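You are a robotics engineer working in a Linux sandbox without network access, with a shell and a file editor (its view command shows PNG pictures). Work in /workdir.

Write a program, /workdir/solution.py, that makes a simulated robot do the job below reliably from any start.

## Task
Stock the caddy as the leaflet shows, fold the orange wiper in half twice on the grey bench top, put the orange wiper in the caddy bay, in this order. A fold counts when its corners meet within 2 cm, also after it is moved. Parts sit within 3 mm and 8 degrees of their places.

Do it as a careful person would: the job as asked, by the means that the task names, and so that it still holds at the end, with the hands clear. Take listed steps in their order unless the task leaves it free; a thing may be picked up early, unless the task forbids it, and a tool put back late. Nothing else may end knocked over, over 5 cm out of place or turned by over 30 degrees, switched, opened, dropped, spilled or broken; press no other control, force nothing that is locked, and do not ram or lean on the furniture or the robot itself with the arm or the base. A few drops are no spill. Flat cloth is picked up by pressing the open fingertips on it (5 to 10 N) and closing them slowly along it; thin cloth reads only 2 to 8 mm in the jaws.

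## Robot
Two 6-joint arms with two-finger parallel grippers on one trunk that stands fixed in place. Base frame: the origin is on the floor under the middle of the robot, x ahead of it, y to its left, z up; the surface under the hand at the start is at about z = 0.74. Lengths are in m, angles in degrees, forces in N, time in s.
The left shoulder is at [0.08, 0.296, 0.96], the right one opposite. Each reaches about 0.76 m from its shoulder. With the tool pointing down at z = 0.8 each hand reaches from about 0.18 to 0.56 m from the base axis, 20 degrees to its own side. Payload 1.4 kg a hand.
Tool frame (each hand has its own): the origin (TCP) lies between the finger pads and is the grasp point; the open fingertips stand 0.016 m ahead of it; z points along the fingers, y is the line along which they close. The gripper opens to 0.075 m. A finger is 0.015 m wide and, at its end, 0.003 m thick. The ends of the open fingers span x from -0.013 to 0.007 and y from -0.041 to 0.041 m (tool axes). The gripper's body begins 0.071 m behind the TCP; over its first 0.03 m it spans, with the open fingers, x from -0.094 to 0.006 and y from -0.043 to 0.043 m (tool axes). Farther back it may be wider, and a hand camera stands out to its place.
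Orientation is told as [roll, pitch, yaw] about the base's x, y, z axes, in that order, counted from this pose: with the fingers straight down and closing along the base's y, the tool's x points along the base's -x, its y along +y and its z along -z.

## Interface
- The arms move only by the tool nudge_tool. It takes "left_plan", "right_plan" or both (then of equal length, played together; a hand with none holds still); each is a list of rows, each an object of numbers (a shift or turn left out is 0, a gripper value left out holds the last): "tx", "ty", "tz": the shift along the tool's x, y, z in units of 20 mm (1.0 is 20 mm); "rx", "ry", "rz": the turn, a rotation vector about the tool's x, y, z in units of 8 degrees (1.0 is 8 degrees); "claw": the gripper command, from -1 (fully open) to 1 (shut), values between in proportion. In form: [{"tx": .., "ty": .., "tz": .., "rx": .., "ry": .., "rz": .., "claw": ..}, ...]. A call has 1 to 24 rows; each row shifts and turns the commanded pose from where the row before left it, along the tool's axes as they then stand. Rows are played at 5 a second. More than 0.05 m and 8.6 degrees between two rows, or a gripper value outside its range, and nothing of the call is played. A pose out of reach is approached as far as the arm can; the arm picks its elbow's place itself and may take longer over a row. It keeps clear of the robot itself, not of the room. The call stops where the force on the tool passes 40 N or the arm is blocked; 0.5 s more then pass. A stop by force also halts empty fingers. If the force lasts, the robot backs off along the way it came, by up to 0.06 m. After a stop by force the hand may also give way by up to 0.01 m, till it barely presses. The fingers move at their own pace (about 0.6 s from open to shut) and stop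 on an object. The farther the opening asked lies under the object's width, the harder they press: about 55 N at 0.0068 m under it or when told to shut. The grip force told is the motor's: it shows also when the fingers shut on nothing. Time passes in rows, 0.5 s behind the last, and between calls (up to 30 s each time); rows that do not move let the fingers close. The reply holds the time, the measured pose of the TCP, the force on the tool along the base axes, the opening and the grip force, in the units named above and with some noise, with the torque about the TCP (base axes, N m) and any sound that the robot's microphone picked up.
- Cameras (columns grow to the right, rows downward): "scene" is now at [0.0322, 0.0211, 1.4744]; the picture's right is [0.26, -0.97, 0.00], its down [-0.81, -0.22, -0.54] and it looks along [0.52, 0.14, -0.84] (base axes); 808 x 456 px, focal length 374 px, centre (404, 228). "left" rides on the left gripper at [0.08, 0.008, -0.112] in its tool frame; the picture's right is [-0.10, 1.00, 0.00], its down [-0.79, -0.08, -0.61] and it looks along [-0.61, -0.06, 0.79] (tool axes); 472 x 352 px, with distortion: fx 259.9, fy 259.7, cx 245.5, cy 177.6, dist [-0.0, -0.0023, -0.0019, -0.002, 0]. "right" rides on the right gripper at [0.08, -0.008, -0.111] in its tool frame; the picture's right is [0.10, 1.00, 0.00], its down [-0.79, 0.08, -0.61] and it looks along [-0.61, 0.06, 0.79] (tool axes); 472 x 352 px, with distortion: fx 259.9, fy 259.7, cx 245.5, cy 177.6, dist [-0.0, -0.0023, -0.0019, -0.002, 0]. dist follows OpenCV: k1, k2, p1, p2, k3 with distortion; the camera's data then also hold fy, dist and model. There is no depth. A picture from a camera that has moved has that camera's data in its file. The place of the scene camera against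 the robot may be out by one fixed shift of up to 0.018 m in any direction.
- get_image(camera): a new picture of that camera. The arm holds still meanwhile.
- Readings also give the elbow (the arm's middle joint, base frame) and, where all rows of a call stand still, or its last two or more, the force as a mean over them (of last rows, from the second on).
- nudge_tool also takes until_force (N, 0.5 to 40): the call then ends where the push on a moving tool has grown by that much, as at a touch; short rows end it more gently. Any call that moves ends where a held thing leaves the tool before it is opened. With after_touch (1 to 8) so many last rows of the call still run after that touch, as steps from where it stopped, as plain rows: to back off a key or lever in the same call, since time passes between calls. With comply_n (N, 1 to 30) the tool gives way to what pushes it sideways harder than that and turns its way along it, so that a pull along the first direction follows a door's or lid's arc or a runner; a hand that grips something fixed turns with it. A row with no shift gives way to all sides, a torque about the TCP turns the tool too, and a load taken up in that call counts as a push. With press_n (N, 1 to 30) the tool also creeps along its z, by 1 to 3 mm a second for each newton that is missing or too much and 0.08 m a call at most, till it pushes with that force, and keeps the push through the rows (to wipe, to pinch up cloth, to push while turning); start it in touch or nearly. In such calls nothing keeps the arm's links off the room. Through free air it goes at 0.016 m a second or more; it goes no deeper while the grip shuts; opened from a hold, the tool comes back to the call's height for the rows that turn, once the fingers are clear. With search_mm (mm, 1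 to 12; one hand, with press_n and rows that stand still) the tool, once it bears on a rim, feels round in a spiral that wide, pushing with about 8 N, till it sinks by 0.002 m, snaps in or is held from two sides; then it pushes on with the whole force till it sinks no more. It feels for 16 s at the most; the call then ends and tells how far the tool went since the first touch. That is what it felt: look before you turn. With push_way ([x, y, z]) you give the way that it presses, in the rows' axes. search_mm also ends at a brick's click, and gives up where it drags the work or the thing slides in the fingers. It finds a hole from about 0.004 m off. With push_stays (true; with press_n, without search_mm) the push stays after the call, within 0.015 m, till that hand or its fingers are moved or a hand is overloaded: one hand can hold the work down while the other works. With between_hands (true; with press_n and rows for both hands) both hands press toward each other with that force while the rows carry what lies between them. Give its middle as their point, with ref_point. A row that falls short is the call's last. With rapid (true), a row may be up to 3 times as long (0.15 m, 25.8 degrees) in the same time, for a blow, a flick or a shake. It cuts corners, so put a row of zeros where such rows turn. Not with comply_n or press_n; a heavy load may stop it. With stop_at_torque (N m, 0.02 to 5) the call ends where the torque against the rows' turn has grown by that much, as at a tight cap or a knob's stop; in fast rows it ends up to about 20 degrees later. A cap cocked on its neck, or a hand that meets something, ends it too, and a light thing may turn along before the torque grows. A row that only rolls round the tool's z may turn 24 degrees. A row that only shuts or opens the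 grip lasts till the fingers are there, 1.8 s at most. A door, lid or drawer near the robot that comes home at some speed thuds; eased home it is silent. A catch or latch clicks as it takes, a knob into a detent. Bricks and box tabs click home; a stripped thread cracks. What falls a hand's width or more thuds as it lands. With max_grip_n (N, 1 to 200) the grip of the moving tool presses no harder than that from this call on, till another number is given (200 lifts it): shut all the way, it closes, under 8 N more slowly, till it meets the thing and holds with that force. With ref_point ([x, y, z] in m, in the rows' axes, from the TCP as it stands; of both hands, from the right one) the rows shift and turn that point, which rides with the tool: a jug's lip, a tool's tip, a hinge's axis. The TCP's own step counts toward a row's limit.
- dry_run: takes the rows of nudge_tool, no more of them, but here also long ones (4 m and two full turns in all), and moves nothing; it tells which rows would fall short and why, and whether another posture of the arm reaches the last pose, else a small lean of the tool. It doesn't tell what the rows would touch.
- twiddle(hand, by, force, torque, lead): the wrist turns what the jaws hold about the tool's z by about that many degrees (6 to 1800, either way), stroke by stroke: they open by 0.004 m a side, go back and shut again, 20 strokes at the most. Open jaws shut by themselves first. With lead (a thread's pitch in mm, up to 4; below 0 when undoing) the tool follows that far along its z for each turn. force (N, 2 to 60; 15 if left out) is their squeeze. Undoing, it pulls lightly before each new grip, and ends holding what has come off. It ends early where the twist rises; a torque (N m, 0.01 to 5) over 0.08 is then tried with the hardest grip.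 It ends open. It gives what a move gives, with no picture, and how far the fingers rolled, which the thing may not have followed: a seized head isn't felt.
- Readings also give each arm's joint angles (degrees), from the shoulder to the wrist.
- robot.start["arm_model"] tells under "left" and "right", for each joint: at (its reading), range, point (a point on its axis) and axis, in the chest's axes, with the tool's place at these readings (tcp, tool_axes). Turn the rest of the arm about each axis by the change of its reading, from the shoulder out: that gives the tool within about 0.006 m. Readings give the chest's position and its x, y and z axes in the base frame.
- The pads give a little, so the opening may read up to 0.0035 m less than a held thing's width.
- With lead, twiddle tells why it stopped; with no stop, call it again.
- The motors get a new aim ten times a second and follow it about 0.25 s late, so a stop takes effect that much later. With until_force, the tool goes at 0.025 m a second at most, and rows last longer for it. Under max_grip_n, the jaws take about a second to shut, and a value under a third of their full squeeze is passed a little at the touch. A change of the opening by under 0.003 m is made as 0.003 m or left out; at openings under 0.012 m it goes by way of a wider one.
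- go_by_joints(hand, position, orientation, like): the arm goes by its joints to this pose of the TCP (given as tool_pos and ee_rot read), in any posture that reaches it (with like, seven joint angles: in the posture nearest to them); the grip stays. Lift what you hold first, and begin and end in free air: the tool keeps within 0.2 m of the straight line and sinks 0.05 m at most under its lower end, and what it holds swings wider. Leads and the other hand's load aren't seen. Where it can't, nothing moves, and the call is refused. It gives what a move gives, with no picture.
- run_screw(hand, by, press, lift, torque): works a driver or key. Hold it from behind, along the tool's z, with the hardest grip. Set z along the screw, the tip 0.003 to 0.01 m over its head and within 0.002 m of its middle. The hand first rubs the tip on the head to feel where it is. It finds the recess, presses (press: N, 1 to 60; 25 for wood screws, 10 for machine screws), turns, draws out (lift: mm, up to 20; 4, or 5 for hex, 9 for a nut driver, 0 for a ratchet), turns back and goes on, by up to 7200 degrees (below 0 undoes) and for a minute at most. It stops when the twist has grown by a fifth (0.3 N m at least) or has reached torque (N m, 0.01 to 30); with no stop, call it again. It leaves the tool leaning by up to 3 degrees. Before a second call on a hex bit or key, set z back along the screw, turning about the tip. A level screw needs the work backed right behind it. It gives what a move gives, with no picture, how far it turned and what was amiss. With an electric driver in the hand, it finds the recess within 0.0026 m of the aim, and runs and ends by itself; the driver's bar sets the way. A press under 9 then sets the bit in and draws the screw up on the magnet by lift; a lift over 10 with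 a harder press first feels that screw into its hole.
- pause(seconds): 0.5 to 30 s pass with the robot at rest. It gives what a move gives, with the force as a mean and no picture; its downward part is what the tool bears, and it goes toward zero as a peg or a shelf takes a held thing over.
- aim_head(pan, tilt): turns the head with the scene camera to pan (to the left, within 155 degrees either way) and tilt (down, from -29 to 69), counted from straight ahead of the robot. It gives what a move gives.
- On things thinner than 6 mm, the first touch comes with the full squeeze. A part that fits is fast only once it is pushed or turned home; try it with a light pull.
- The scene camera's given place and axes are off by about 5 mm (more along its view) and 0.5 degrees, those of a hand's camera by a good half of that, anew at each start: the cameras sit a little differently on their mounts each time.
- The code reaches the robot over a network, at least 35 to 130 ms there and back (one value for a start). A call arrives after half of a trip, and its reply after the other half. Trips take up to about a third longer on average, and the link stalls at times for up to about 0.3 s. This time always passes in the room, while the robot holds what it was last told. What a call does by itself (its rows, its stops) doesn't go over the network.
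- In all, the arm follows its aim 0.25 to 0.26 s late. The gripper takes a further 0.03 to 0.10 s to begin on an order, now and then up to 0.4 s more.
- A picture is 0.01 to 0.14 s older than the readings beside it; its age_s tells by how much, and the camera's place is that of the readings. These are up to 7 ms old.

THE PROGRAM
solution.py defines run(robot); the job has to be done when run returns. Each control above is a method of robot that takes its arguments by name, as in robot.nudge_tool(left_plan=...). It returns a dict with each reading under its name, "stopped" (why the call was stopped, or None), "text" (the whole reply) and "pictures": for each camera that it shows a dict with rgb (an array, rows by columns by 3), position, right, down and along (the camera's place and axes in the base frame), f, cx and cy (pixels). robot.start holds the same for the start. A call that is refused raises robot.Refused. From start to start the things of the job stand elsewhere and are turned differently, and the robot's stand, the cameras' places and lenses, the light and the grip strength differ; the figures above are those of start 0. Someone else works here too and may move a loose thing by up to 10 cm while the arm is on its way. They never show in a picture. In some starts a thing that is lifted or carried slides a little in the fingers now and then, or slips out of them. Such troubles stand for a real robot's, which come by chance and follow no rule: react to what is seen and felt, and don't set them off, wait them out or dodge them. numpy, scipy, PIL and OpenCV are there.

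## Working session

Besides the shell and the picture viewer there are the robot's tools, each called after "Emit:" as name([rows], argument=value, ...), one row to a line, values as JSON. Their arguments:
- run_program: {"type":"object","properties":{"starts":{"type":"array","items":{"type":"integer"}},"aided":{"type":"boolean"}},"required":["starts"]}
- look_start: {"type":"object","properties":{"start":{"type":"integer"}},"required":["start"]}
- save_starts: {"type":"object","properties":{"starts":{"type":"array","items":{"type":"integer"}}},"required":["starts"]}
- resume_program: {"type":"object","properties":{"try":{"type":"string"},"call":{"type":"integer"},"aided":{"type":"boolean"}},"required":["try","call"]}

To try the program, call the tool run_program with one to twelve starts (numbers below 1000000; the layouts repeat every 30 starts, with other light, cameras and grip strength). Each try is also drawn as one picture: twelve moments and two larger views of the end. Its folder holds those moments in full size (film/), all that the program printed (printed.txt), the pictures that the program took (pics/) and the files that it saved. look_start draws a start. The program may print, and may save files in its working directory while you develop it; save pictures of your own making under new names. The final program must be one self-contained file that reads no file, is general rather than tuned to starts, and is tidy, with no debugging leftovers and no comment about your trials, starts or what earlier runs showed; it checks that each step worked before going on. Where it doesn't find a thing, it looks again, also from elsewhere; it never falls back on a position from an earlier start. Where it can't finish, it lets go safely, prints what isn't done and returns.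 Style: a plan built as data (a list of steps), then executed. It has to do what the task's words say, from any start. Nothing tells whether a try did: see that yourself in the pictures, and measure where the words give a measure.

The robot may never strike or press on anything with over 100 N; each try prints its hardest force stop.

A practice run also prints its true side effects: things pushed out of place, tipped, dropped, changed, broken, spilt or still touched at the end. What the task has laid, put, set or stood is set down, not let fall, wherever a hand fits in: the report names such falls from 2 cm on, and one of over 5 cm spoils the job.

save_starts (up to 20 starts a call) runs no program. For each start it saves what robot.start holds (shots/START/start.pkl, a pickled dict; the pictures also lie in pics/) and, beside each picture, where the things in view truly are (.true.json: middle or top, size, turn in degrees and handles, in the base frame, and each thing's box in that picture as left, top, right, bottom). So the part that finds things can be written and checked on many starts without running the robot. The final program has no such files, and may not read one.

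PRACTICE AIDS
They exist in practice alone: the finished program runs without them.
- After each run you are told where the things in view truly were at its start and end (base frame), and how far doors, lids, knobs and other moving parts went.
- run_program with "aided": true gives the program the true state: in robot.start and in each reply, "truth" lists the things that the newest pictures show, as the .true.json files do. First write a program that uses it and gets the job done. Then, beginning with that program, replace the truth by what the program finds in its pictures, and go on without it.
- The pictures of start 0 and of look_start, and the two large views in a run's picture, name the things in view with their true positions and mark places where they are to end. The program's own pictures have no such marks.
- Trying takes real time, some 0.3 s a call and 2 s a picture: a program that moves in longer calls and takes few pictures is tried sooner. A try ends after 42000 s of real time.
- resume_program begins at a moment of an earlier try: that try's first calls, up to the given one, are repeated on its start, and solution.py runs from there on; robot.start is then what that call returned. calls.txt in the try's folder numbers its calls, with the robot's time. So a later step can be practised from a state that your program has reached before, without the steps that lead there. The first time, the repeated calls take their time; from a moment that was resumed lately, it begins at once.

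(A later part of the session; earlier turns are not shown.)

```bash
cd /workdir/dev; cp src/62_handling.py old_62.py; cp src/66_folding.py old_66.py; python3 - <<'E'
p='src/62_handling.py'; s=open(p).read()
s=s.replace("PINCH_OPENING, IRON_OPENING = 0.036, 0.016\n","PLEAT_OPENING, CLIP_DEPTH = 0.040, 0.046\n").replace("LIGHT_TOUCH, PIN_WEIGHT = 0.5, 7.0\n","")
s=s.replace("""so as not to pull at the rest of the cloth, and stroke how far it
    irons on letting go. facing, if given, tells which way round the hand has to stand.""","""so as not to pull at the rest of the cloth. facing, if given,
    tells which way round the hand has to stand.""").replace("    stroke: float = 0.0\n","")
s=s.replace("""    ironed = -pinch.way * (pinch.stroke + IRON_OPENING / 2)
    poses = np.array([[hold.pose(), shifted(hold.pose(), 0.04 * UP), shifted(hold.resting, ironed)] for hold in holds])""","""    poses = np.array([[hold.pose(), shifted(hold.pose(), 0.04 * UP), hold.resting] for hold in holds])""").replace("(pinch.opening, pinch.opening, IRON_OPENING)","(pinch.opening, pinch.opening, 0)")
s=s.replace("def close_on(rig, holds, weights=None):","def close_on(rig, holds):").replace("weights = weights or {","weights = {")
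a=s.index("def iron_out"); b=s.index("def lead_wiper")
s=s[:a]+'''def set_down(rig, holds, weight=1.0):
    """Set held cloth down and let it spring flat: the inner fingers stay while the outer ones draw away."""
    weights = dict.fromkeys(holds, weight)
    touch_down(rig, {hand: hold.resting for hand, hold in holds.items()}, weights)
    [rig.look(hand) for hand in holds]; FE('placed')  #dbg
    openings = {hand: line(0.003, hold.pinch.opening, 9) for hand, hold in holds.items()}
    ways = {hand: [shifted(rig.arms[hand].pose, -(hold.pinch.way + UP * abs(hold.resting[2, 1])) * each / 2)
                   for each in openings[hand]] for hand, hold in holds.items()}
    rig.press(ways, {hand: [-weight * UP] * 9 for hand in holds}, openings, rest=2)
    [rig.look(hand) for hand in holds]; FE('opened')  #dbg
    lift_off(rig, weights, 0.04)


'''+s[b:]
open(p,'w').write(s)

p='src/60_wiper.py'; s=open(p).read()
s=s.replace("WIPER_SIDE = 0.30\n","WIPER_SIDE = 0.292\n")
s=s.replace('''    blunt: float
''','''    blunt: float
    index: int
''').replace("np.linalg.norm(self.points - point, axis=1).min()))","np.linalg.norm(self.points - point, axis=1).min(), index))")
a=s.index("    def corner_near"); b=s.index("def corners_seen")
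s=s[:a]+'''    @cached_property
    def frame(self):
        """The corners of the four straight lines that fit best, counter-clockwise."""
        corners = np.c_[cv2.boxPoints(cv2.minAreaRect(self.points[:, :2].astype(np.float32))), [self.middle[2]] * 4]
        corners = corners[np.argsort(heading_of(corners - self.middle))]
        for reach in (0.04, 0.015, 0.008):
            lines = []
            for start, side in zip(corners, np.roll(corners, -1, 0) - corners):
                share = (self.points - start) @ side / (side @ side)
                near = (np.abs(share - 0.5) < 0.42) & (np.abs(np.cross(self.points - start, unit(side))[:, 2]) < reach)
                lines.append(line_through(self.points[near])[:2] if near.sum() > 20 else (start, unit(side)))
            corners = np.array([crossing(*lines[k - 1], *lines[k]) for k in range(4)])
        return corners

    def misfit(self, length, width):
        """By how much the outline departs from a rectangle of this size."""
        sides = np.roll(self.frame, -1, 0) - self.frame
        lengths = np.linalg.norm(sides, axis=1)
        outside = np.cross(self.points[:, None] - self.frame, unit(sides))[..., 2].max(1)
        skew = np.abs(sides[0] - sides[2]) @ np.abs(unit(sides[1] - sides[3]) * 0) + abs(unit(sides[0] - sides[2]) @ (sides[1] - sides[3])) / 2
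        dbg('misfit', lengths, round(outside.max(), 4), round(outside.min(), 4), round(skew, 4))  #dbg
        return max(min(np.abs(lengths - np.roll([length, width] * 2, k)).max() for k in (0, 1)),
                   outside.max(), -outside.min() / 2, skew / 2)


'''+s[b:]
s=s.replace("np.abs(sides[0] - sides[2]) @ np.abs(unit(sides[1] - sides[3]) * 0) + ","")
s=s.replace("            point = a + a_way * np.cross(b - a, b_way)[2] / np.cross(a_way, b_way)[2]\n","            point = crossing(a, a_way, b, b_way)\n")
s=s.replace("class Outline:",'''def crossing(a, a_way, b, b_way):
    return a + a_way * np.cross(b - a, b_way)[2] / np.cross(a_way, b_way)[2]


class Outline:''')
open(p,'w').write(s)
E
cat > src/64_spreading.py <<'E'
# ---------------------------------------------------------------- spreading the wiper out

SIDE_GAP = 0.04


def working_corner(room):
    """Where the near left corner of the wiper is to lie: beside the caddy, in reach of both hands."""
    return np.array([max(room.front + 0.025, 0.25), min(room.caddy[1, 3] - CADDY_HALF[1] - SIDE_GAP, 0), WIPER_Z])


def pleats_near(outline, corner):
    """For each direction the pleat nearest to a corner that has both fingertips on the cloth."""
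    point = outline.points[corner.index]
    places = Chart(point - 0.06, point + 0.06, 0.002).points(WIPER_Z).reshape(-1, 3)
    pinches = []
    for way in level(heading_of(corner.ways.sum(0)) + np.arange(-75, 90, 30)):
        draw = way * PLEAT_OPENING / 2
        inside = np.minimum(*(WIPER_CHART.read(outline.depth, places + side * draw) for side in (-1, 1)))
        costs = np.linalg.norm(places - point, axis=1) + 5 * np.maximum(0.011 - inside, 0)
        pinches.append(Pinch(places[costs.argmin()], way, PLEAT_OPENING, draw, cost=costs.min() / 0.01))
    return pinches


def confirm_cloth(rig, holds):
    """Check from above that the cloth still lies under the fingertips."""
    for hand, hold in holds.items():
        depth = Outline(rig.look(hand), hold.pinch.place).depth
        if WIPER_CHART.read(depth, [hold.pinch.place])[0] <= 0:
            raise Trouble("the wiper is not where it was")


def trail(ends, way, length):
    """Fingertip tracks along a way that lay hanging cloth of this length out behind their ends."""
    stations = [(length + 0.035, length + 0.015), (length - 0.01, length - 0.02)]
    stations += [(1.1 * up - 0.016, up) for up in line(length - 0.02, 0.015, 5)]
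    return {hand: [end - back * way + up * UP for back, up in stations] for hand, end in ends.items()}


def lay_out(rig, room, holds, way, length):
    """Lay hanging cloth out by drawing it along a way until the hands can set it down in these holds."""
    tracks = trail({hand: tip_of(hold.resting) for hand, hold in holds.items()}, way, length)
    axes = {hand: hold.resting[:3, :3] for hand, hold in holds.items()}
    carry_wiper(rig, room, {hand: track[0] for hand, track in tracks.items()}, axes)
    rig.look('scene'); W('hanging')  #dbg
    lead_wiper(rig, room, {hand: track[1:] for hand, track in tracks.items()}, axes)
    set_down(rig, holds)


def holds_onto(room, holds, ends, turn):
    """Holds that set cloth down at end points, turned as nearly by an angle as the hands can."""
    return choose_holds(room, {
        hand: [replace(hold.pinch.moved(taking(hold.pinch.place + hold.pinch.draw, turn + more, ends[hand])),
                       cost=(more / 15) ** 2) for more in (0, -20, 20, -45, 45, -90, 90)] for hand, hold in holds.items()})


def draw_out(rig, room, outline, chance):
    """Lift the cloth by one tip and lay it out lengthwise, which brings other corners to light."""
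    corner = min(outline.corners, key=lambda each: each.blunt / 0.01 + abs(each.angle - 70) / 30 + chance())
    holds = choose_holds(room, {"right": pleats_near(outline, corner)})
    hover_over(rig, room, holds, 0.04)
    confirm_cloth(rig, holds)
    holds = close_on(rig, holds)
    turn = wrapped(-90 - heading_of(corner.ways.sum(0)))
    ends = {"right": working_corner(room) + [0.12, -0.03, 0]}
    lay_out(rig, room, holds_onto(room, holds, ends, turn), level(90), 0.37)


def pair_cost(outline, left, right):
    """How little two tips promise to be the ends of one hem, with the cloth beyond it."""
    span = right.point - left.point
    count = (right.index - left.index) % len(outline.points)
    rims = np.split(np.roll(outline.points, -left.index, 0) - left.point, [count])
    bulges = [np.abs(np.cross(rim, unit(span))[:, 2]).max() for rim in rims]
    length = np.linalg.norm(span)
    hem = min(bulges) / 0.01 + abs(length - WIPER_SIDE) / 0.015 + 2 * (bulges[0] > bulges[1])
    return min(hem, 8 + (0.4 - length) / 0.03) + (left.blunt + right.blunt) / 0.01


def shake_out(rig, room, outline, chance):
    """Lift the cloth by two tips, pull it taut and lay it out; if they end one hem, it then lies flat."""
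    pairs = sorted(permutations(outline.corners, 2), key=lambda pair: pair_cost(outline, *pair) + chance())
    for left, right in [pair for pair in pairs if np.linalg.norm(pair[0].point - pair[1].point) > 0.2]:
        turn = wrapped(-90 - heading_of(right.point - left.point))
        dbg('pair', left.point[:2], right.point[:2], round(pair_cost(outline, left, right), 1), round(turn))  #dbg
        with suppress(Trouble):
            if abs(turn) < 110 and np.linalg.norm(left.point[:2] - arm_root("left")[:2]) < 0.7:
                holds = choose_holds(room, {"left": pleats_near(outline, left), "right": pleats_near(outline, right)})
                break
    else:
        return draw_out(rig, room, outline, chance)
    hover_over(rig, room, holds, 0.04)
    confirm_cloth(rig, holds)
    holds = close_on(rig, holds)
    corner = working_corner(room) + [0.02, -0.02, 0]
    span = min(np.linalg.norm(np.subtract(*tips(rig).values())), 0.34) - 0.015
    top = at_height(corner + [0.12, 0, 0], WIPER_Z + 0.31)
    carry_wiper(rig, room, {"left": top, "right": top - span * level(90)},
                {hand: tool_axes(np.clip(hold.heading + turn, -90, 90), 20) for hand, hold in holds.items()})
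    span = stretch(rig, 0.39)
    way, length = (level(0), 0.19) if span > WIPER_SIDE + 0.02 else (level(180), 0.26)
    corner = corner + max(way[0], 0) * length * way
    lay_out(rig, room, holds_onto(room, holds, {"left": corner, "right": corner - (span - 0.004) * level(90)}, turn), way, length)
E
python3 - <<'E'
p='/workdir/dev/src/62_handling.py'; s=open(p).read()
a=s.index("def raise_wiper"); b=s.index("def stretch")
s=s[:a]+'''def carry_wiper(rig, room, tops, axes):
    """Lift the held cloth and bring the fingertips to their tops, turning it on the way."""
    starts = tips(rig, tops)
    first, last = (np.mean(list(each.values()), 0) for each in (starts, tops))
    shares = line(0, 1, 10)
    late, early = np.clip(1.6 * shares - 0.6, 0, 1), np.minimum(2 * shares, 1)
    across, up = (late, early) if last[2] > first[2] + 0.05 else (shares, shares**3)
    middles = first + (last - first) * np.c_[across, across, up]
    tracks = {}
    for hand in tops:
        out, goal = starts[hand] - first, tops[hand] - last
        turns = heading_of(out) + wrapped(heading_of(goal) - heading_of(out)) * across
        spans = line(np.linalg.norm(out[:2]), np.linalg.norm(goal[:2]), len(shares))
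        tracks[hand] = middles + level(turns) * spans[:, None] + shares[:, None] * goal[2] * UP
    lead_wiper(rig, room, tracks, axes, across, step=0.03, rest=3)


'''+s[b:]
s=s.replace("def lead_wiper(rig, room, tracks, ends=None, step=0.025, **options):","def lead_wiper(rig, room, tracks, ends, shares=None, step=0.025, **options):")
s=s.replace("""ends[hand] if ends else start[:3, :3])
        shares = np.arange(1, len(track) + 1) / len(track)
""","""ends[hand])
        shares = line(0, 1, len(track)) if shares is None else shares
""")
s+='''

def let_go(rig, room):
    """Bring held cloth down to the bench, open the hands and take them out of the way."""
    holding = {hand: tip for hand, tip in tips(rig).items() if EMPTY < rig.arms[hand].opening < 0.012}
    with suppress(Trouble):
        if holding:
            lead_wiper(rig, room, {hand: line(tip, at_height(tip, min(tip[2], WIPER_Z + 0.04)), 4) for hand, tip in holding.items()},
                       {hand: rig.arms[hand].pose[:3, :3] for hand in holding})
    rig.shift(dict.fromkeys(SIDE, 0.003 * UP), jaws=dict.fromkeys(SIDE, PLEAT_OPENING), rest=2)
    park(rig, room)
'''
open(p,'w').write(s)
p='/workdir/dev/src/00_head.py'; s=open(p).read()
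s=s.replace("import groupby, product","import groupby, permutations, product"); open(p,'w').write(s)

p='/workdir/dev/src/66_folding.py'; s=open(p).read()
s=s.replace("HALF_SIDE = 0.146\nCLIP_INSET, SHALLOW, DEEP = 0.012, 0.023, 0.046","HALF_SIDE = WIPER_SIDE / 2\nCLIP_INSET = 0.014")
s=s[:s.index("CARRYING =")]+s[s.index("\n\n\ndef clip("):][1:]
a=s.index("def clip("); b=s.index("@dataclass\nclass Hem")
s=s[:a]+s[b:]
a=s.index("    def pleats"); b=s.index("    def seen_in")
s=s[:a]+'''    def clip(self, hand, plies):
        """The pinch that takes all plies of the hem next to a corner."""
        along, inward = self.ways[hand]
        draw = inward * (CLIP_DEPTH + 0.013) / 2
        return Pinch(self.corners[hand] + CLIP_INSET * along + CLIP_DEPTH * inward - draw, inward, CLIP_DEPTH + 0.013, draw, plies)

'''+s[b:]
s=s.replace('''    depths = {"left": DEEP, "right": DEEP}
    holds = choose_holds(room, {hand: hem.clips(hand, plies, depths[hand]) for hand in SIDE},''','''    holds = choose_holds(room, {hand: [hem.clip(hand, plies)] for hand in SIDE},''')
s=s.replace("raise_wiper","carry_wiper")
s=s[:s.index("def lay_in_bay")]+'''def fold_first(rig, room, outline):
    """Lift the flat cloth by the middles of its side edges and lay it out doubled, its crease toward the caddy."""
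    near, far = hem_toward(outline, 180), hem_toward(outline, 0)
    edges = {hand: np.array([near.corners[hand], far.corners[other(hand)]]) for hand in SIDE}
    crease = Hem.straight({hand: edge.mean(0) for hand, edge in edges.items()}, -near.inward)
    corner = working_corner(room) + [0.005, -0.02, PLY]
    goal = Hem.straight({"left": corner, "right": corner + WIPER_SIDE * level(0)}, level(-90))
    motion = taking(crease.middle, wrapped(-90 - heading_of(crease.inward)), goal.middle)
    holds = choose_holds(room, {hand: [Pinch(crease.corners[hand] + 0.016 * along, inward, PLEAT_OPENING, np.zeros(3))]
                                for hand, (along, inward) in crease.ways.items()}, dict.fromkeys(SIDE, motion))
    hover_over(rig, room, holds, 0.08)
    for hand, edge in edges.items():
        view = rig.look(hand)
        seen = [corners_seen([view], end, outline.middle - end, 0.02) for end in edge]
        if all(seen):
            off = (seen[0][0].point + seen[1][0].point) / 2 - edge.mean(0)
            dbg('off', hand, off)  #dbg
            holds[hand] = holds[hand].moved(pose_of(off))
    holds = close_on(rig, holds)
    lay_out(rig, room, choose_holds(room, {hand: [hold.pinch.moved(motion)] for hand, hold in holds.items()}), level(90), 0.135)


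def hem_toward(outline, heading):
    """The side of a four-cornered outline that faces a heading, for hands that come from there."""
    return Hem.straight({hand: outline.frame[(outline.frame @ level(heading - 45 * side)).argmax()] for hand, side in SIDE.items()},
                        -level(heading))


def fold_second(rig, room, outline):
    corner = working_corner(room) + [0, -0.02, 0]
    corner[0] = max(corner[0] + 0.025, 0.31)
    goal = Hem.straight({"left": corner, "right": corner - HALF_SIDE * level(90)}, level(0))
    fold_in_half(rig, room, hem_toward(outline, 180), 2, goal)
'''
open(p,'w').write(s)
E
cat > c28.py <<'E'
def run(robot):
    rig,caddy=dev_setup(robot); room=dev_room(caddy); parts=room.parts
    room.parts={k:Part(k,at_height(_D.truth[k.name]['centre'],BENCH_Z)) for k in KINDS if k.name in _D.truth}
    rng=np.random.default_rng(0); 
    for n in range(6):
        o=survey(rig,f'cycle{n}')
        if o.area>0.075 and o.misfit(WIPER_SIDE,WIPER_SIDE)<0.01: break
        try: (shake_out if o.area>0.028 else draw_out)(rig,room,o,lambda: rng.uniform(0,0.5*n)); park(rig,room)
        except Trouble as e: dbg('TROUBLE',e); let_go(rig,room)
    else: return
    fold_first(rig,room,o); park(rig,room); o=survey(rig,'strip'); o.misfit(WIPER_SIDE,HALF_SIDE)
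    fold_second(rig,room,o); o=survey(rig,'square'); o.misfit(HALF_SIDE,HALF_SIDE)
E
python3 build.py c28.py; grep -n "class Part" -A22 src/25_things.py; cat build.py
```

```text
95:class Part:
96-    """Where a part is: the middle of its foot and the unit vector toward its top."""
97-
98-    kind: Kind
99-    foot: np.ndarray
100-    axis: np.ndarray = field(default_factory=UP.copy)
101-    seated: bool = False
102-
103-    @property
104-    def middle(self):
105-        return self.foot + self.axis * self.kind.length / 2
106-
107-    @property
108-    def tilt(self):
109-        return np.degrees(np.arccos(np.clip(self.axis[2], -1, 1)))
110-
111-    def moved(self, motion):
112-        return Part(self.kind, carry(motion, self.foot), motion[:3, :3] @ self.axis)
113-
114-    def distance(self, points):
115-        """How far points lie outside the part."""
116-        offsets = points - self.foot
117-        along = offsets @ self.axis
#!/usr/bin/env python3
"""build.py [exp.py|dev|final] [start to use when resuming] : solution.py from src/ (+ dbg + experiment); also lib.py for offline use"""
import sys,glob,os,re,pickle
import numpy as np
os.chdir(os.path.dirname(os.path.abspath(__file__)))
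src=''.join(open(f).read() for f in sorted(glob.glob('src/*.py')))
cal=pickle.load(open('calcache.pkl','rb')) if os.path.exists('calcache.pkl') else {}
L=lambda a:np.round(a,6).tolist()
for f in sorted(glob.glob('../runs/*/s*_cal.pkl')):
    c=pickle.load(open(f,'rb'))
    if c.get('sig') and len(c['arms']['left'][0])==12: cal[c['sig']]=dict(start=int(f.split('/')[2].split('start')[1]),caddy=L(c['caddy']),scene=L(c['scene']),arms={h:(L(a),L(b)) for h,(a,b) in c['arms'].items()})
pickle.dump(cal,open('calcache.pkl','wb'))
use=[s for s,c in cal.items() if len(sys.argv)>2 and c['start']==int(sys.argv[2])]
d=open('dbg.py').read()+f'\n_CAL={cal!r}\n_USE={use[0] if use else None}\n'
open('lib.py','w').write(src+'\n'+d+'\n_D.on=False\n')
if len(sys.argv)>1:
    if sys.argv[1]=='final':
        out=''.join(l for l in src.splitlines(True) if not l.rstrip().endswith('#dbg')).rstrip()+'\n'
    else:
        out=src+'\n'+d+'\n'+(open(sys.argv[1]).read() if sys.argv[1]!='dev' else '')+'\n_run=run\ndef run(robot):\n    try: _run(Rec(robot))\n    except Exception:\n        import traceback; dbg(traceback.format_exc()[-900:])\n'
    compile(out,'solution.py','exec'); open('../solution.py','w').write(out)
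```

```bash
cd /workdir/dev; python3 - <<'E'
s=open('dbg.py').read()
s=s.replace("{k:Part(k,at_height(carry(caddy,k.socket),BAY_Z)) for k in KINDS})","{**{k:Part(k,at_height(carry(caddy,k.socket),BAY_Z)) for k in KINDS},**{k.name:Part(k,at_height(_D.truth[k.name]['centre'],BENCH_Z)) for k in KINDS if k.name in _D.truth}})")
open('dbg.py','w').write(s)
s=open('c28.py').read()
s=s.replace("; parts=room.parts\n    room.parts={k:Part(k,at_height(_D.truth[k.name]['centre'],BENCH_Z)) for k in KINDS if k.name in _D.truth}","")
open('c28.py','w').write(s)
E
python3 build.py c28.py; python3 -c "
from lib import *
print([k.name for k in KINDS])"
```

```text
['oil bottle', 'spirit bottle', 'grease pot', 'polish bottle', 'swab tube', 'brass brush', 'go gauge', 'loupe', 'no-go gauge', 'bristle brush']
```

Emit:
run_program(starts=[25,10], aided=true)

```text
start 25: the program ran to its end; ended at 284 s after 171 calls; force stops 0; side effects: none; picture: runs/062_start25/film.png
truly, at the start (base frame, m): oil bottle middle [0.507, 0.265, 0.784], turned -85.0 degrees; spirit bottle middle [0.41, 0.229, 0.778], turned -69.0 degrees; grease pot middle [0.462, 0.385, 0.764], turned 4.0 degrees; polish bottle middle [0.58, 0.252, 0.774], turned -128.0 degrees; swab tube middle [0.555, 0.142, 0.78], turned 46.0 degrees; brass brush middle [0.453, 0.217, 0.781], turned -90.0 degrees; go gauge middle [0.301, 0.254, 0.773], turned -85.0 degrees; loupe middle [0.197, 0.29, 0.761], turned 62.0 degrees; no-go gauge middle [0.254, 0.328, 0.773], turned -67.0 degrees; bristle brush middle [0.225, 0.215, 0.781], turned -93.0 degrees; orange wiper middle [0.373, -0.197, 0.763], its own corners [[0.375, -0.222, 0.741], [0.304, -0.263, 0.741], [0.411, -0.177, 0.748], [0.425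, -0.092, 0.741]], 23% lying open; grey bench top top [0.498, -0.16, 0.74], turned -90.0 degrees; caddy bay top [0.298, 0.055, 0.744], turned -90.0 degrees; care caddy middle [0.348, 0.055, 0.752], turned -90.0 degrees; leaflet middle [0.707, -0.02, 0.873], turned -88.0 degrees
truly, at the end (base frame, m): oil bottle middle [0.507, 0.265, 0.784], turned -85.0 degrees; spirit bottle middle [0.41, 0.229, 0.778], turned -69.0 degrees; grease pot middle [0.462, 0.385, 0.764], turned 4.0 degrees; polish bottle middle [0.58, 0.252, 0.774], turned -128.0 degrees; swab tube middle [0.555, 0.142, 0.78], turned 46.0 degrees; brass brush middle [0.453, 0.217, 0.781], turned -90.0 degrees; go gauge middle [0.301, 0.254, 0.773], turned -85.0 degrees; loupe middle [0.197, 0.29, 0.761], turned 62.0 degrees; no-go gauge middle [0.254, 0.328, 0.773], turned -67.0 degrees; bristle brush middle [0.225, 0.215, 0.781], turned -93.0 degrees; orange wiper middle [0.364, -0.253, 0.745], its own corners [[0.487, -0.399, 0.745], [0.301, -0.381, 0.741], [0.295, -0.116, 0.754], [0.473, -0.11, 0.748]], 69% lying open; grey bench top top [0.498, -0.16, 0.74], turned -90.0 degrees; caddy bay top [0.298, 0.055, 0.744], turned -90.0 degrees

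start 10: the program ran to its end; ended at 190 s after 119 calls; force stops 0; side effects: none; picture: runs/062_start10/film.png
truly, at the start (base frame, m): oil bottle middle [0.657, 0.218, 0.784], turned -141.0 degrees; spirit bottle middle [0.432, 0.379, 0.778], turned 60.0 degrees; grease pot middle [0.621, 0.282, 0.764], turned 175.0 degrees; polish bottle middle [0.462, 0.266, 0.774], turned -141.0 degrees; brass brush middle [0.516, 0.292, 0.781], turned -58.0 degrees; go gauge middle [0.35, 0.187, 0.773], turned -100.0 degrees; loupe middle [0.541, 0.198, 0.761], turned 136.0 degrees; no-go gauge middle [0.447, 0.313, 0.773], turned -69.0 degrees; bristle brush middle [0.448, 0.192, 0.781], turned -62.0 degrees; orange wiper middle [0.545, -0.233, 0.762], its own corners [[0.55, -0.249, 0.741], [0.5, -0.331, 0.749], [0.569, -0.22, 0.741], [0.552, -0.126, 0.741]], 21% lying open; grey bench top top [0.648, -0.16, 0.74], turned -90.0 degrees; caddy bay top [0.448, 0.055, 0.744], turned -90.0 degrees; care caddy middle [0.498, 0.055, 0.752], turned -90.0 degrees
truly, at the end (base frame, m): oil bottle middle [0.657, 0.218, 0.784], turned -141.0 degrees; spirit bottle middle [0.432, 0.379, 0.778], turned 60.0 degrees; grease pot middle [0.621, 0.282, 0.764], turned 175.0 degrees; polish bottle middle [0.462, 0.266, 0.774], turned -141.0 degrees; swab tube middle [0.716, 0.376, 0.78], turned 49.0 degrees; brass brush middle [0.516, 0.292, 0.781], turned -58.0 degrees; go gauge middle [0.35, 0.187, 0.773], turned -100.0 degrees; loupe middle [0.541, 0.198, 0.761], turned 136.0 degrees; no-go gauge middle [0.447, 0.313, 0.773], turned -69.0 degrees; bristle brush middle [0.448, 0.192, 0.781], turned -62.0 degrees; orange wiper middle [0.337, -0.2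, 0.745], its own corners [[0.28, -0.135, 0.661], [0.362, -0.064, 0.771], [0.449, -0.243, 0.741], [0.347, -0.383, 0.743]], 35% lying open; grey bench top top [0.648, -0.16, 0.74], turned -90.0 degrees; caddy bay top [0.448, 0.055, 0.744], turned -90.0 degrees
```

```bash
cd /workdir/dev; for R in $(ls ../runs | tail -2); do X="seen\|touch\|span\|closed\|fold1" C=200 ./L.sh $R 7 0.5 0 999 scene; cp ../view/v.png ../view/$R.png; done; ls ../runs | tail -2
```

```text
[c3 t4.1] cycle0 0.0191 [([0.505, -0.298], 106, [0.028, 0.032], 0.002), ([0.517, -0.329], 75, [0.064, 0.028], 0.0), ([0.636, -0.283], 102, [0.04, 0.036], 0.005), ([0.651, -0.259], 109, [0.084, 0.04], 
[c3 t4.1] wiper cycle0 [[0.55, -0.249, 0.741], [0.5, -0.331, 0.749], [0.569, -0.22, 0.741], [0.552, -0.126, 0.741]] 0.21 0.802 sides [0.123 0.096 0.131 0.096]
[c3 t4.1] chosen 7.2 [(60, 0, ([ 0.5347, -0.3046]))]
[c12 t17.1] TROUBLE the fingers did not catch the wiper
[c15 t22.7] cycle1 0.02 [([0.512, -0.348], 66, [0.068, 0.08], 0.005), ([0.571, -0.319], 134, [0.028, 0.06], 0.001), ([0.592, -0.291], 171, [0.032, 0.032], 0.005), ([0.582, -0.143], 106, [0.056, 0.032]
[c15 t22.7] wiper cycle1 [[0.545, -0.249, 0.741], [0.509, -0.345, 0.748], [0.569, -0.22, 0.741], [0.551, -0.126, 0.741]] 0.23 0.795 sides [0.123 0.103 0.139 0.096]
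[c15 t22.7] chosen 6.8 [(-17, 5, ([ 0.5267, -0.3142]))]
[c23 t34.6] chosen 75.5 [(-255, 0, ([ 0.4717, -0.1111]))]
[c26 t43.0] wiper hanging [[0.374, -0.584, 0.999], [0.475, -0.526, 1.139], [0.392, -0.529, 0.882], [0.509, -0.517, 0.8]] 0.12 1.14 sides [0.25  0.182 0.27  0.143]
[c31 t51.9] wiper placed [[0.351, -0.224, 0.747], [0.48, -0.109, 0.751], [0.41, -0.333, 0.741], [0.555, -0.397, 0.758]] 0.4 0.775 sides [0.268 0.173 0.235 0.159]
[c33 t54.8] wiper opened [[0.351, -0.224, 0.747], [0.483, -0.112, 0.774], [0.41, -0.333, 0.741], [0.556, -0.397, 0.758]] 0.41 0.774 sides [0.268 0.175 0.235 0.16 ]
[c36 t62.4] cycle2 0.036 [([0.366, -0.336], 84, [0.18, 0.076], 0.006), ([0.583, -0.419], 37, [0.268, 0.068], 0.018), ([0.48, -0.102], 146, [0.048, 0.04], 0.0), ([0.45, -0.083], 98, [0.088, 0.04], 0.00
[c36 t62.4] wiper cycle2 [[0.351, -0.224, 0.747], [0.483, -0.112, 0.774], [0.41, -0.333, 0.741], [0.556, -0.397, 0.758]] 0.41 0.775 sides [0.268 0.175 0.235 0.16 ]
[c36 t62.4] pair [ 0.583  -0.4186] [ 0.4801 -0.1017] 5.4 162
[c36 t62.4] pair [ 0.4801 -0.1017] [ 0.583  -0.4186] 7.4 -18
[c36 t62.4] chosen 16.4 [(-50, 30, ([ 0.4619, -0.1303])), (19, 10, ([ 0.5572, -0.3725]))]
[c56 t92.3] chosen 0.3 [(-68, 10, ([ 0.3709, -0.0987])), (2, 0, ([ 0.3529, -0.3919]))]
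[c58 t98.1] wiper hanging [[0.6, -0.161, 0.897], [0.636, -0.099, 1.027], [0.593, -0.234, 0.83], [0.623, -0.366, 1.039]] 0.19 1.041 sides [0.25  0.148 0.243 0.249]
[c65 t107.7] wiper placed [[0.273, -0.155, 0.677], [0.353, -0.099, 0.757], [0.45, -0.242, 0.741], [0.359, -0.37, 0.781]] 0.32 0.781 sides [0.254 0.126 0.174 0.162]
[c68 t110.6] wiper opened [[0.276, -0.152, 0.672], [0.37, -0.078, 0.755], [0.45, -0.242, 0.741], [0.343, -0.4, 0.761]] 0.34 0.774 sides [0.272 0.146 0.183 0.192]
[c71 t117.9] cycle3 0.0321 [([0.308, -0.348], 131, [0.084, 0.044], 0.002), ([0.369, -0.416], 41, [0.06, 0.072], 0.017), ([0.448, -0.245], 91, [0.128, 0.1], 0.002), ([0.366, -0.068], 130, [0.044, 0.096
[c71 t117.9] wiper cycle3 [[0.277, -0.146, 0.669], [0.36, -0.06, 0.769], [0.45, -0.242, 0.741], [0.351, -0.394, 0.751]] 0.35 0.78 sides [0.271 0.156 0.205 0.182]
[c71 t117.9] pair [ 0.2538 -0.1384] [ 0.3689 -0.4158] 5.7 -23
[c71 t117.9] chosen 13.1 [(-63, 10, ([ 0.285 , -0.1373])), (1, 0, ([ 0.3597, -0.3672]))]
[c82 t132.2] TROUBLE the fingers did not catch the wiper
[c86 t140.7] cycle4 0.0323 [([0.322, -0.355], 160, [0.076, 0.08], 0.002), ([0.363, -0.395], 95, [0.032, 0.056], 0.002), ([0.378, -0.393], 82, [0.088, 0.032], 0.006), ([0.449, -0.245], 91, [0.124, 0.09
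[c86 t140.7] wiper cycle4 [[0.279, -0.142, 0.666], [0.361, -0.061, 0.768], [0.45, -0.242, 0.741], [0.348, -0.384, 0.752]] 0.35 0.779 sides [0.266 0.154 0.203 0.175]
[c86 t140.7] pair [ 0.255  -0.1351] [ 0.3635 -0.3951] 4.1 -23
[c86 t140.7] chosen 12.4 [(-64, 10, ([ 0.285 , -0.1322])), (12, 0, ([ 0.3557, -0.3627]))]
[c99 t156.7] TROUBLE the fingers did not catch the wiper
[c103 t165.1] cycle5 0.0326 [([0.324, -0.357], 151, [0.052, 0.072], 0.001), ([0.371, -0.397], 66, [0.036, 0.06], 0.008), ([0.448, -0.246], 91, [0.124, 0.1], 0.002), ([0.373, -0.071], 132, [0.036, 0.09
[c103 t165.1] wiper cycle5 [[0.281, -0.138, 0.664], [0.367, -0.065, 0.768], [0.449, -0.243, 0.741], [0.354, -0.385, 0.749]] 0.35 0.78 sides [0.271 0.153 0.198 0.171]
[c103 t165.1] pair [ 0.256  -0.1311] [ 0.3713 -0.3974] 4.7 -23
[c103 t165.1] chosen 12.5 [(-32, 5, ([ 0.2864, -0.1321])), (29, 0, ([ 0.3568, -0.3618]))]
[c116 t181.5] TROUBLE the fingers did not catch the wiper
[c3 t4.2] cycle0 0.0203 [([0.294, -0.255], 106, [0.048, 0.04], 0.004), ([0.471, -0.197], 118, [0.052, 0.088], 0.0), ([0.424, -0.091], 97, [0.092, 0.052], 0.005), ([0.296, -0.227], 107, [0.04, 0.036], 
[c3 t4.2] wiper cycle0 [[0.375, -0.222, 0.741], [0.304, -0.263, 0.741], [0.411, -0.177, 0.748], [0.425, -0.092, 0.741]] 0.23 0.811 sides [0.139 0.082 0.137 0.086]
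[c3 t4.2] chosen 6.4 [(6, 0, ([ 0.4216, -0.1271]))]
[c11 t16.9] chosen 1.3 [(15, 20, ([ 0.3648, -0.0961]))]
[c14 t25.3] wiper hanging [[0.378, -0.556, 0.846], [0.383, -0.553, 0.821], [0.36, -0.465, 1.025], [0.415, -0.493, 1.044]] 0.11 1.145 sides [0.211 0.026 0.223 0.065]
[c20 t35.8] wiper placed [[0.379, -0.385, 0.746], [0.395, -0.414, 0.741], [0.385, -0.139, 0.741], [0.381, -0.146, 0.741]] 0.42 0.768 sides [0.239 0.033 0.275 0.008]
[c22 t38.8] wiper opened [[0.379, -0.385, 0.746], [0.395, -0.414, 0.741], [0.385, -0.139, 0.741], [0.381, -0.146, 0.741]] 0.43 0.765 sides [0.239 0.033 0.275 0.008]
[c25 t45.4] cycle1 0.0363 [([0.269, -0.361], 93, [0.132, 0.264], 0.004), ([0.395, -0.417], 79, [0.148, 0.136], 0.006), ([0.45, -0.126], 107, [0.08, 0.196], 0.002)]
[c25 t45.4] wiper cycle1 [[0.379, -0.385, 0.746], [0.395, -0.414, 0.741], [0.385, -0.139, 0.741], [0.381, -0.146, 0.741]] 0.43 0.765 sides [0.239 0.033 0.275 0.008]
[c25 t45.4] pair [ 0.3945 -0.4169] [ 0.4504 -0.1261] 2.7 -169
[c25 t45.4] pair [ 0.4504 -0.1261] [ 0.3945 -0.4169] 4.7 11
[c25 t45.4] chosen 15.6 [(-46, 30, ([ 0.4251, -0.1479])), (-19, 0, ([ 0.3891, -0.3804]))]
[c44 t75.7] chosen 0.1 [(-35, 0, ([ 0.2815, -0.0891])), (-8, -5, ([ 0.267, -0.36 ]))]
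[c46 t81.4] wiper hanging [[0.534, -0.295, 0.759], [0.586, -0.355, 1.005], [0.543, -0.103, 0.983], [0.567, -0.047, 0.848]] 0.21 1.029 sides [0.266 0.258 0.257 0.148]
[c53 t90.8] wiper placed [[0.479, -0.304, 0.741], [0.286, -0.357, 0.743], [0.268, -0.102, 0.742], [0.398, -0.046, 0.742]] 0.63 0.766 sides [0.27  0.2   0.256 0.142]
[c56 t93.8] wiper opened [[0.479, -0.305, 0.741], [0.281, -0.372, 0.741], [0.267, -0.101, 0.741], [0.398, -0.046, 0.742]] 0.65 0.763 sides [0.271 0.209 0.271 0.142]
[c59 t100.7] cycle2 0.0555 [([0.244, -0.364], 101, [0.036, 0.292], 0.001), ([0.265, -0.369], 132, [0.048, 0.036], 0.0), ([0.478, -0.305], 88, [0.136, 0.2], 0.004), ([0.447, -0.189], 152, [0.032, 0.132
[c59 t100.7] wiper cycle2 [[0.479, -0.305, 0.741], [0.281, -0.372, 0.741], [0.266, -0.099, 0.742], [0.398, -0.046, 0.742]] 0.65 0.764 sides [0.271 0.209 0.273 0.142]
[c59 t100.7] pair [ 0.248  -0.0628] [ 0.2442 -0.3636] 1.6 1
[c59 t100.7] chosen 11.5 [(-59, 5, ([ 0.272, -0.078])), (23, -5, ([ 0.2627, -0.3397]))]
[c77 t127.5] chosen 0.4 [(-59, 0, ([ 0.2529, -0.1158])), (24, 0, ([ 0.2781, -0.3864]))]
[c79 t133.3] wiper hanging [[0.547, -0.295, 0.779], [0.586, -0.385, 1.009], [0.569, -0.138, 1.008], [0.639, -0.101, 0.917]] 0.19 1.043 sides [0.255 0.25  0.248 0.121]
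[c86 t142.7] wiper placed [[0.475, -0.304, 0.742], [0.288, -0.381, 0.744], [0.275, -0.13, 0.741], [0.398, -0.077, 0.752]] 0.56 0.775 sides [0.24  0.202 0.251 0.134]
[c89 t145.7] wiper opened [[0.475, -0.304, 0.742], [0.292, -0.405, 0.741], [0.257, -0.136, 0.742], [0.395, -0.073, 0.75]] 0.61 0.772 sides [0.245 0.209 0.271 0.152]
[c92 t153.2] cycle3 0.0528 [([0.248, -0.393], 97, [0.04, 0.304], 0.004), ([0.281, -0.399], 127, [0.044, 0.04], 0.001), ([0.474, -0.304], 88, [0.148, 0.2], 0.004), ([0.403, -0.075], 96, [0.044, 0.044],
[c92 t153.2] wiper cycle3 [[0.475, -0.304, 0.742], [0.294, -0.402, 0.741], [0.256, -0.135, 0.742], [0.395, -0.073, 0.751]] 0.62 0.772 sides [0.245 0.206 0.27  0.152]
[c92 t153.2] pair [ 0.2315 -0.0968] [ 0.2484 -0.3933] 2.0 -3
[c92 t153.2] chosen 11.7 [(-51, 0, ([ 0.2602, -0.1111])), (23, 0, ([ 0.2698, -0.3689]))]
[c110 t181.5] chosen 0.2 [(-54, 0, ([ 0.2538, -0.1171])), (20, 0, ([ 0.2768, -0.3863]))]
[c112 t187.2] wiper hanging [[0.572, -0.349, 0.769], [0.586, -0.385, 1.015], [0.596, -0.127, 0.974], [0.578, -0.075, 0.824]] 0.17 1.042 sides [0.28  0.249 0.261 0.16 ]
[c119 t196.6] wiper placed [[0.491, -0.353, 0.742], [0.289, -0.382, 0.742], [0.307, -0.121, 0.753], [0.434, -0.064, 0.746]] 0.69 0.761 sides [0.295 0.204 0.262 0.139]
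[c122 t199.5] wiper opened [[0.491, -0.353, 0.741], [0.294, -0.409, 0.741], [0.304, -0.115, 0.754], [0.43, -0.065, 0.746]] 0.72 0.775 sides [0.294 0.205 0.294 0.136]
[c125 t207.1] cycle4 0.0616 [([0.252, -0.395], 106, [0.04, 0.28], 0.004), ([0.281, -0.404], 116, [0.04, 0.04], 0.001), ([0.491, -0.354], 89, [0.288, 0.196], 0.004), ([0.43, -0.065], 92, [0.176, 0.292]
[c125 t207.1] wiper cycle4 [[0.491, -0.353, 0.741], [0.295, -0.406, 0.742], [0.304, -0.116, 0.754], [0.43, -0.065, 0.746]] 0.72 0.774 sides [0.294 0.203 0.29  0.136]
[c125 t207.1] pair [ 0.2599 -0.1021] [ 0.2524 -0.3945] 1.1 1
[c125 t207.1] chosen 11.3 [(-84, 5, ([ 0.2853, -0.1111])), (23, 0, ([ 0.2698, -0.3724]))]
[c141 t232.4] chosen 0.4 [(-83, 10, ([ 0.2502, -0.108 ])), (24, 0, ([ 0.2782, -0.36  ]))]
[c143 t238.3] wiper hanging [[0.557, -0.341, 0.771], [0.59, -0.36, 1.013], [0.549, -0.095, 1.041], [0.499, -0.115, 0.823]] 0.12 1.067 sides [0.239 0.245 0.27  0.225]
[c149 t247.2] wiper placed [[0.482, -0.395, 0.745], [0.292, -0.364, 0.747], [0.27, -0.105, 0.769], [0.472, -0.109, 0.748]] 0.69 0.771 sides [0.286 0.193 0.261 0.203]
[c152 t250.2] wiper opened [[0.486, -0.396, 0.745], [0.304, -0.39, 0.747], [0.266, -0.112, 0.765], [0.472, -0.109, 0.748]] 0.71 0.765 sides [0.287 0.182 0.281 0.207]
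[c155 t258.1] cycle5 0.0625 [([0.26, -0.381], 101, [0.052, 0.192], 0.002), ([0.293, -0.39], 128, [0.032, 0.048], 0.0), ([0.488, -0.399], 83, [0.244, 0.18], 0.004), ([0.478, -0.116], 107, [0.16, 0.108]
[c155 t258.1] wiper cycle5 [[0.486, -0.396, 0.745], [0.303, -0.389, 0.749], [0.266, -0.118, 0.766], [0.472, -0.109, 0.748]] 0.71 0.766 sides [0.287 0.183 0.274 0.207]
[c155 t258.1] pair [ 0.2686 -0.109 ] [ 0.2603 -0.3813] 2.7 2
[c155 t258.1] chosen 11.6 [(-96, 10, ([ 0.3009, -0.123 ])), (-8, 0, ([ 0.274 , -0.3539]))]
[c168 t275.0] TROUBLE the fingers did not catch the wiper
062_start10
062_start25
```

View /workdir/view/062_start25.png

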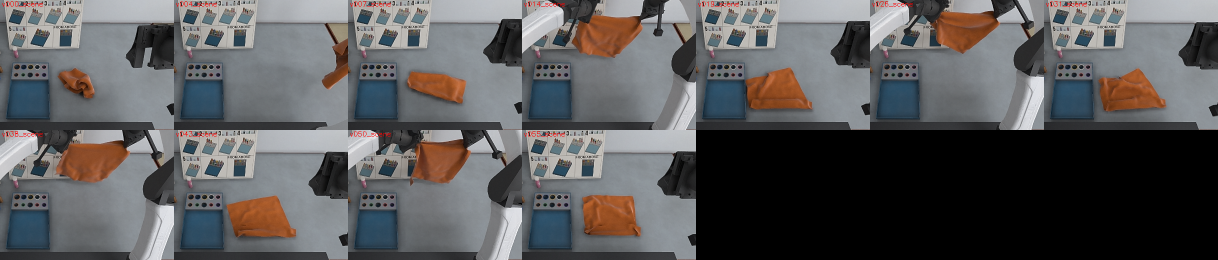

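```bash
cd /workdir/dev; python3 - <<'E'
p='src/64_spreading.py'; s=open(p).read()
s=s.replace("def pleats_near(outline, corner):","def pleats_near(room, outline, corner):")
s=s.replace("""    places = Chart(point - 0.06, point + 0.06, 0.002).points(WIPER_Z).reshape(-1, 3)
""","""    places = Chart(point - 0.1, point + 0.1, 0.002).points(WIPER_Z).reshape(-1, 3)
    places[:, 0] = np.maximum(places[:, 0], room.front + 0.03)
""")
s=s[:s.index("def draw_out")]+'''def pleat_corners(rig, room, holds):
    hover_over(rig, room, holds, 0.04)
    confirm_cloth(rig, holds)
    return close_on(rig, holds)


def drop_along(rig, room, ends, axes, way, length):
    """Draw hanging cloth out along a way and let go of it just over the bench."""
    tracks = trail(ends, way, length)
    carry_wiper(rig, room, {hand: track[0] for hand, track in tracks.items()}, axes)
    rig.look('scene'); W('hanging')  #dbg
    lead_wiper(rig, room, {hand: track[1:] for hand, track in tracks.items()}, axes)
    let_go(rig, room)


def tip_cost(room, corner):
    """How little a tip of the outline promises to be one of the cloth's own corners."""
    return (corner.blunt / 0.01 + min(abs(corner.angle - 90), abs(corner.angle - 45) + 15) / 20
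            + 0.03 / corner.lengths.min() + 5 * (corner.point[0] < room.front))


def draw_out(rig, room, outline, chance):
    """Lift the cloth by one tip and lay it out lengthwise, which brings other corners to light."""
    corner = min(outline.corners, key=lambda each: tip_cost(room, each) + chance())
    pleat_corners(rig, room, choose_holds(room, {"right": pleats_near(room, outline, corner)}))
    drop_along(rig, room, {"right": working_corner(room) + [0.1, -0.04, 0]}, {"right": tool_axes(20, 20)}, level(90), 0.36)


def pair_cost(room, outline, left, right):
    """How little two tips promise to be the ends of one hem, with the cloth beyond it."""
    span = right.point - left.point
    count = (right.index - left.index) % len(outline.points)
    rims = np.split(np.roll(outline.points, -left.index, 0) - left.point, [count])
    bulges = [np.abs(np.cross(rim, unit(span))[:, 2]).max() for rim in rims]
    length = np.linalg.norm(span)
    hem = min(bulges) / 0.015 + abs(length - WIPER_SIDE) / 0.02 + 2 * (bulges[0] > bulges[1])
    return min(hem, 8 + (0.4 - length) / 0.03) + tip_cost(room, left) + tip_cost(room, right)


def shake_out(rig, room, outline, chance):
    """Lift the cloth by two tips and lay it out; the corners that hung free then lie nearest."""
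    pairs = sorted(permutations(outline.corners, 2), key=lambda pair: pair_cost(room, outline, *pair) + chance())
    for left, right in pairs:
        span = right.point - left.point
        turn = wrapped(-90 - heading_of(span))
        if np.linalg.norm(span) > 0.18 and abs(turn) < 110 and np.linalg.norm((left.point - arm_root("left"))[:2]) < 0.7:
            dbg('pair', left.point[:2], right.point[:2], round(pair_cost(room, outline, left, right), 1), round(turn))  #dbg
            with suppress(Trouble):
                holds = choose_holds(room, {"left": pleats_near(room, outline, left), "right": pleats_near(room, outline, right)})
                break
    else:
        return draw_out(rig, room, outline, chance)
    holds = pleat_corners(rig, room, holds)
    span = np.linalg.norm(np.subtract(*tips(rig).values()))
    start = working_corner(room) + [0.015, -0.02, 0]
    if pair_cost(room, outline, left, right) < 2.5 and outline.area > 0.06:
        ends = {"left": start + [0.02, 0, 0], "right": start + [0.02, -span, 0]}
        lay_out(rig, room, holds_onto(room, holds, ends, turn), level(180), 0.255)
        return park(rig, room)
    top = start + 0.33 * UP
    axes = {hand: tool_axes(heading_of(top - arm_root(hand)) / 2, 30) for hand in SIDE}
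    carry_wiper(rig, room, {"left": top, "right": top - (span - 0.005) * level(90)}, axes)
    span = stretch(rig, 0.37)
    drop_along(rig, room, {"left": start + [0.24, 0, 0], "right": start + [0.24, 0.004 - span, 0]}, axes, level(0), 0.27)
'''
open(p,'w').write(s)
p='src/62_handling.py'; s=open(p).read()
s=s.replace("""    holding = {hand: tip for hand, tip in tips(rig).items() if EMPTY < rig.arms[hand].opening < 0.012}""","""    holding = {hand: tip for hand, tip in tips(rig).items() if EMPTY < rig.arms[hand].opening < 0.012 and tip[2] > WIPER_Z + 0.035}""")
s=s.replace("at_height(tip, min(tip[2], WIPER_Z + 0.04))","at_height(tip, WIPER_Z + 0.02)")
s=s.replace("-0.012 * way}, step=0.006","-0.015 * way}, step=0.008")
open(p,'w').write(s)
s=open('dbg.py').read()
s=s[:s.index("def survey")]+'''def survey(rig,tag):
    o=Outline(rig.look('scene')); dbg('#',tag,round(o.area,4)); dbg('tips',[(np.round(c.point[:2],3).tolist(),round(c.angle),c.lengths.tolist(),round(float(c.blunt),3)) for c in o.corners]); FE('# '+tag); return o
'''
open('dbg.py','w').write(s)
s=open('c28.py').read()
s=s.replace("lambda: rng.uniform(0,0.5*n)); park(rig,room)","lambda: rng.uniform(0,0.3*n))").replace("range(6)","range(7)")
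open('c28.py','w').write(s)
E
cat > S.sh <<'E'
#!/bin/bash
# S.sh N pattern [cols] [scale]: short logs of the last N runs, and one montage of their survey pictures
cd /workdir/dev; RS=$(ls ../runs | tail -$1)
for R in $RS; do echo "== $R"; grep "$2\|Error\|TROUBLE\|Trouble" ../runs/$R/log.txt | sed 's/np.float64//g; s/array//g; s/\[\([0-9]*\)s c\([0-9]*\) t[0-9.]*\]/\2/' | cut -c1-${C:-170}; done
python3 sv.py ${3:-9} ${4:-0.55} $RS
E
chmod +x S.sh; cat > sv.py <<'E'
import sys,glob,pickle,re,numpy as np,cv2
cols=int(sys.argv[1]); S=float(sys.argv[2]); rows=[]
for R in sys.argv[3:]:
    calls={int(m.group(1)):m.group(2) for m in re.finditer(r' c(\d+) t[\d.]+\] # (\w+)',open(f'../runs/{R}/log.txt').read())}
    ims=[]
    for f in sorted(glob.glob(f'../runs/{R}/v*_scene.pkl')):
        d=pickle.load(open(f,'rb'))
        if d['calls'] in calls:
            im=cv2.resize(d['view']['rgb'][130:440,370:690,::-1],None,fx=S,fy=S,interpolation=cv2.INTER_AREA); cv2.putText(im,R[9:]+' '+calls[d['calls']],(2,12),0,0.4,(0,0,255)); ims.append(im)
    ims=ims[-cols:]
    if ims: rows.append(np.hstack(ims+[ims[0]*0]*(cols-len(ims))))
cv2.imwrite('../view/v.png',np.vstack(rows))
E
python3 build.py c28.py
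```

```text
(no output)
```

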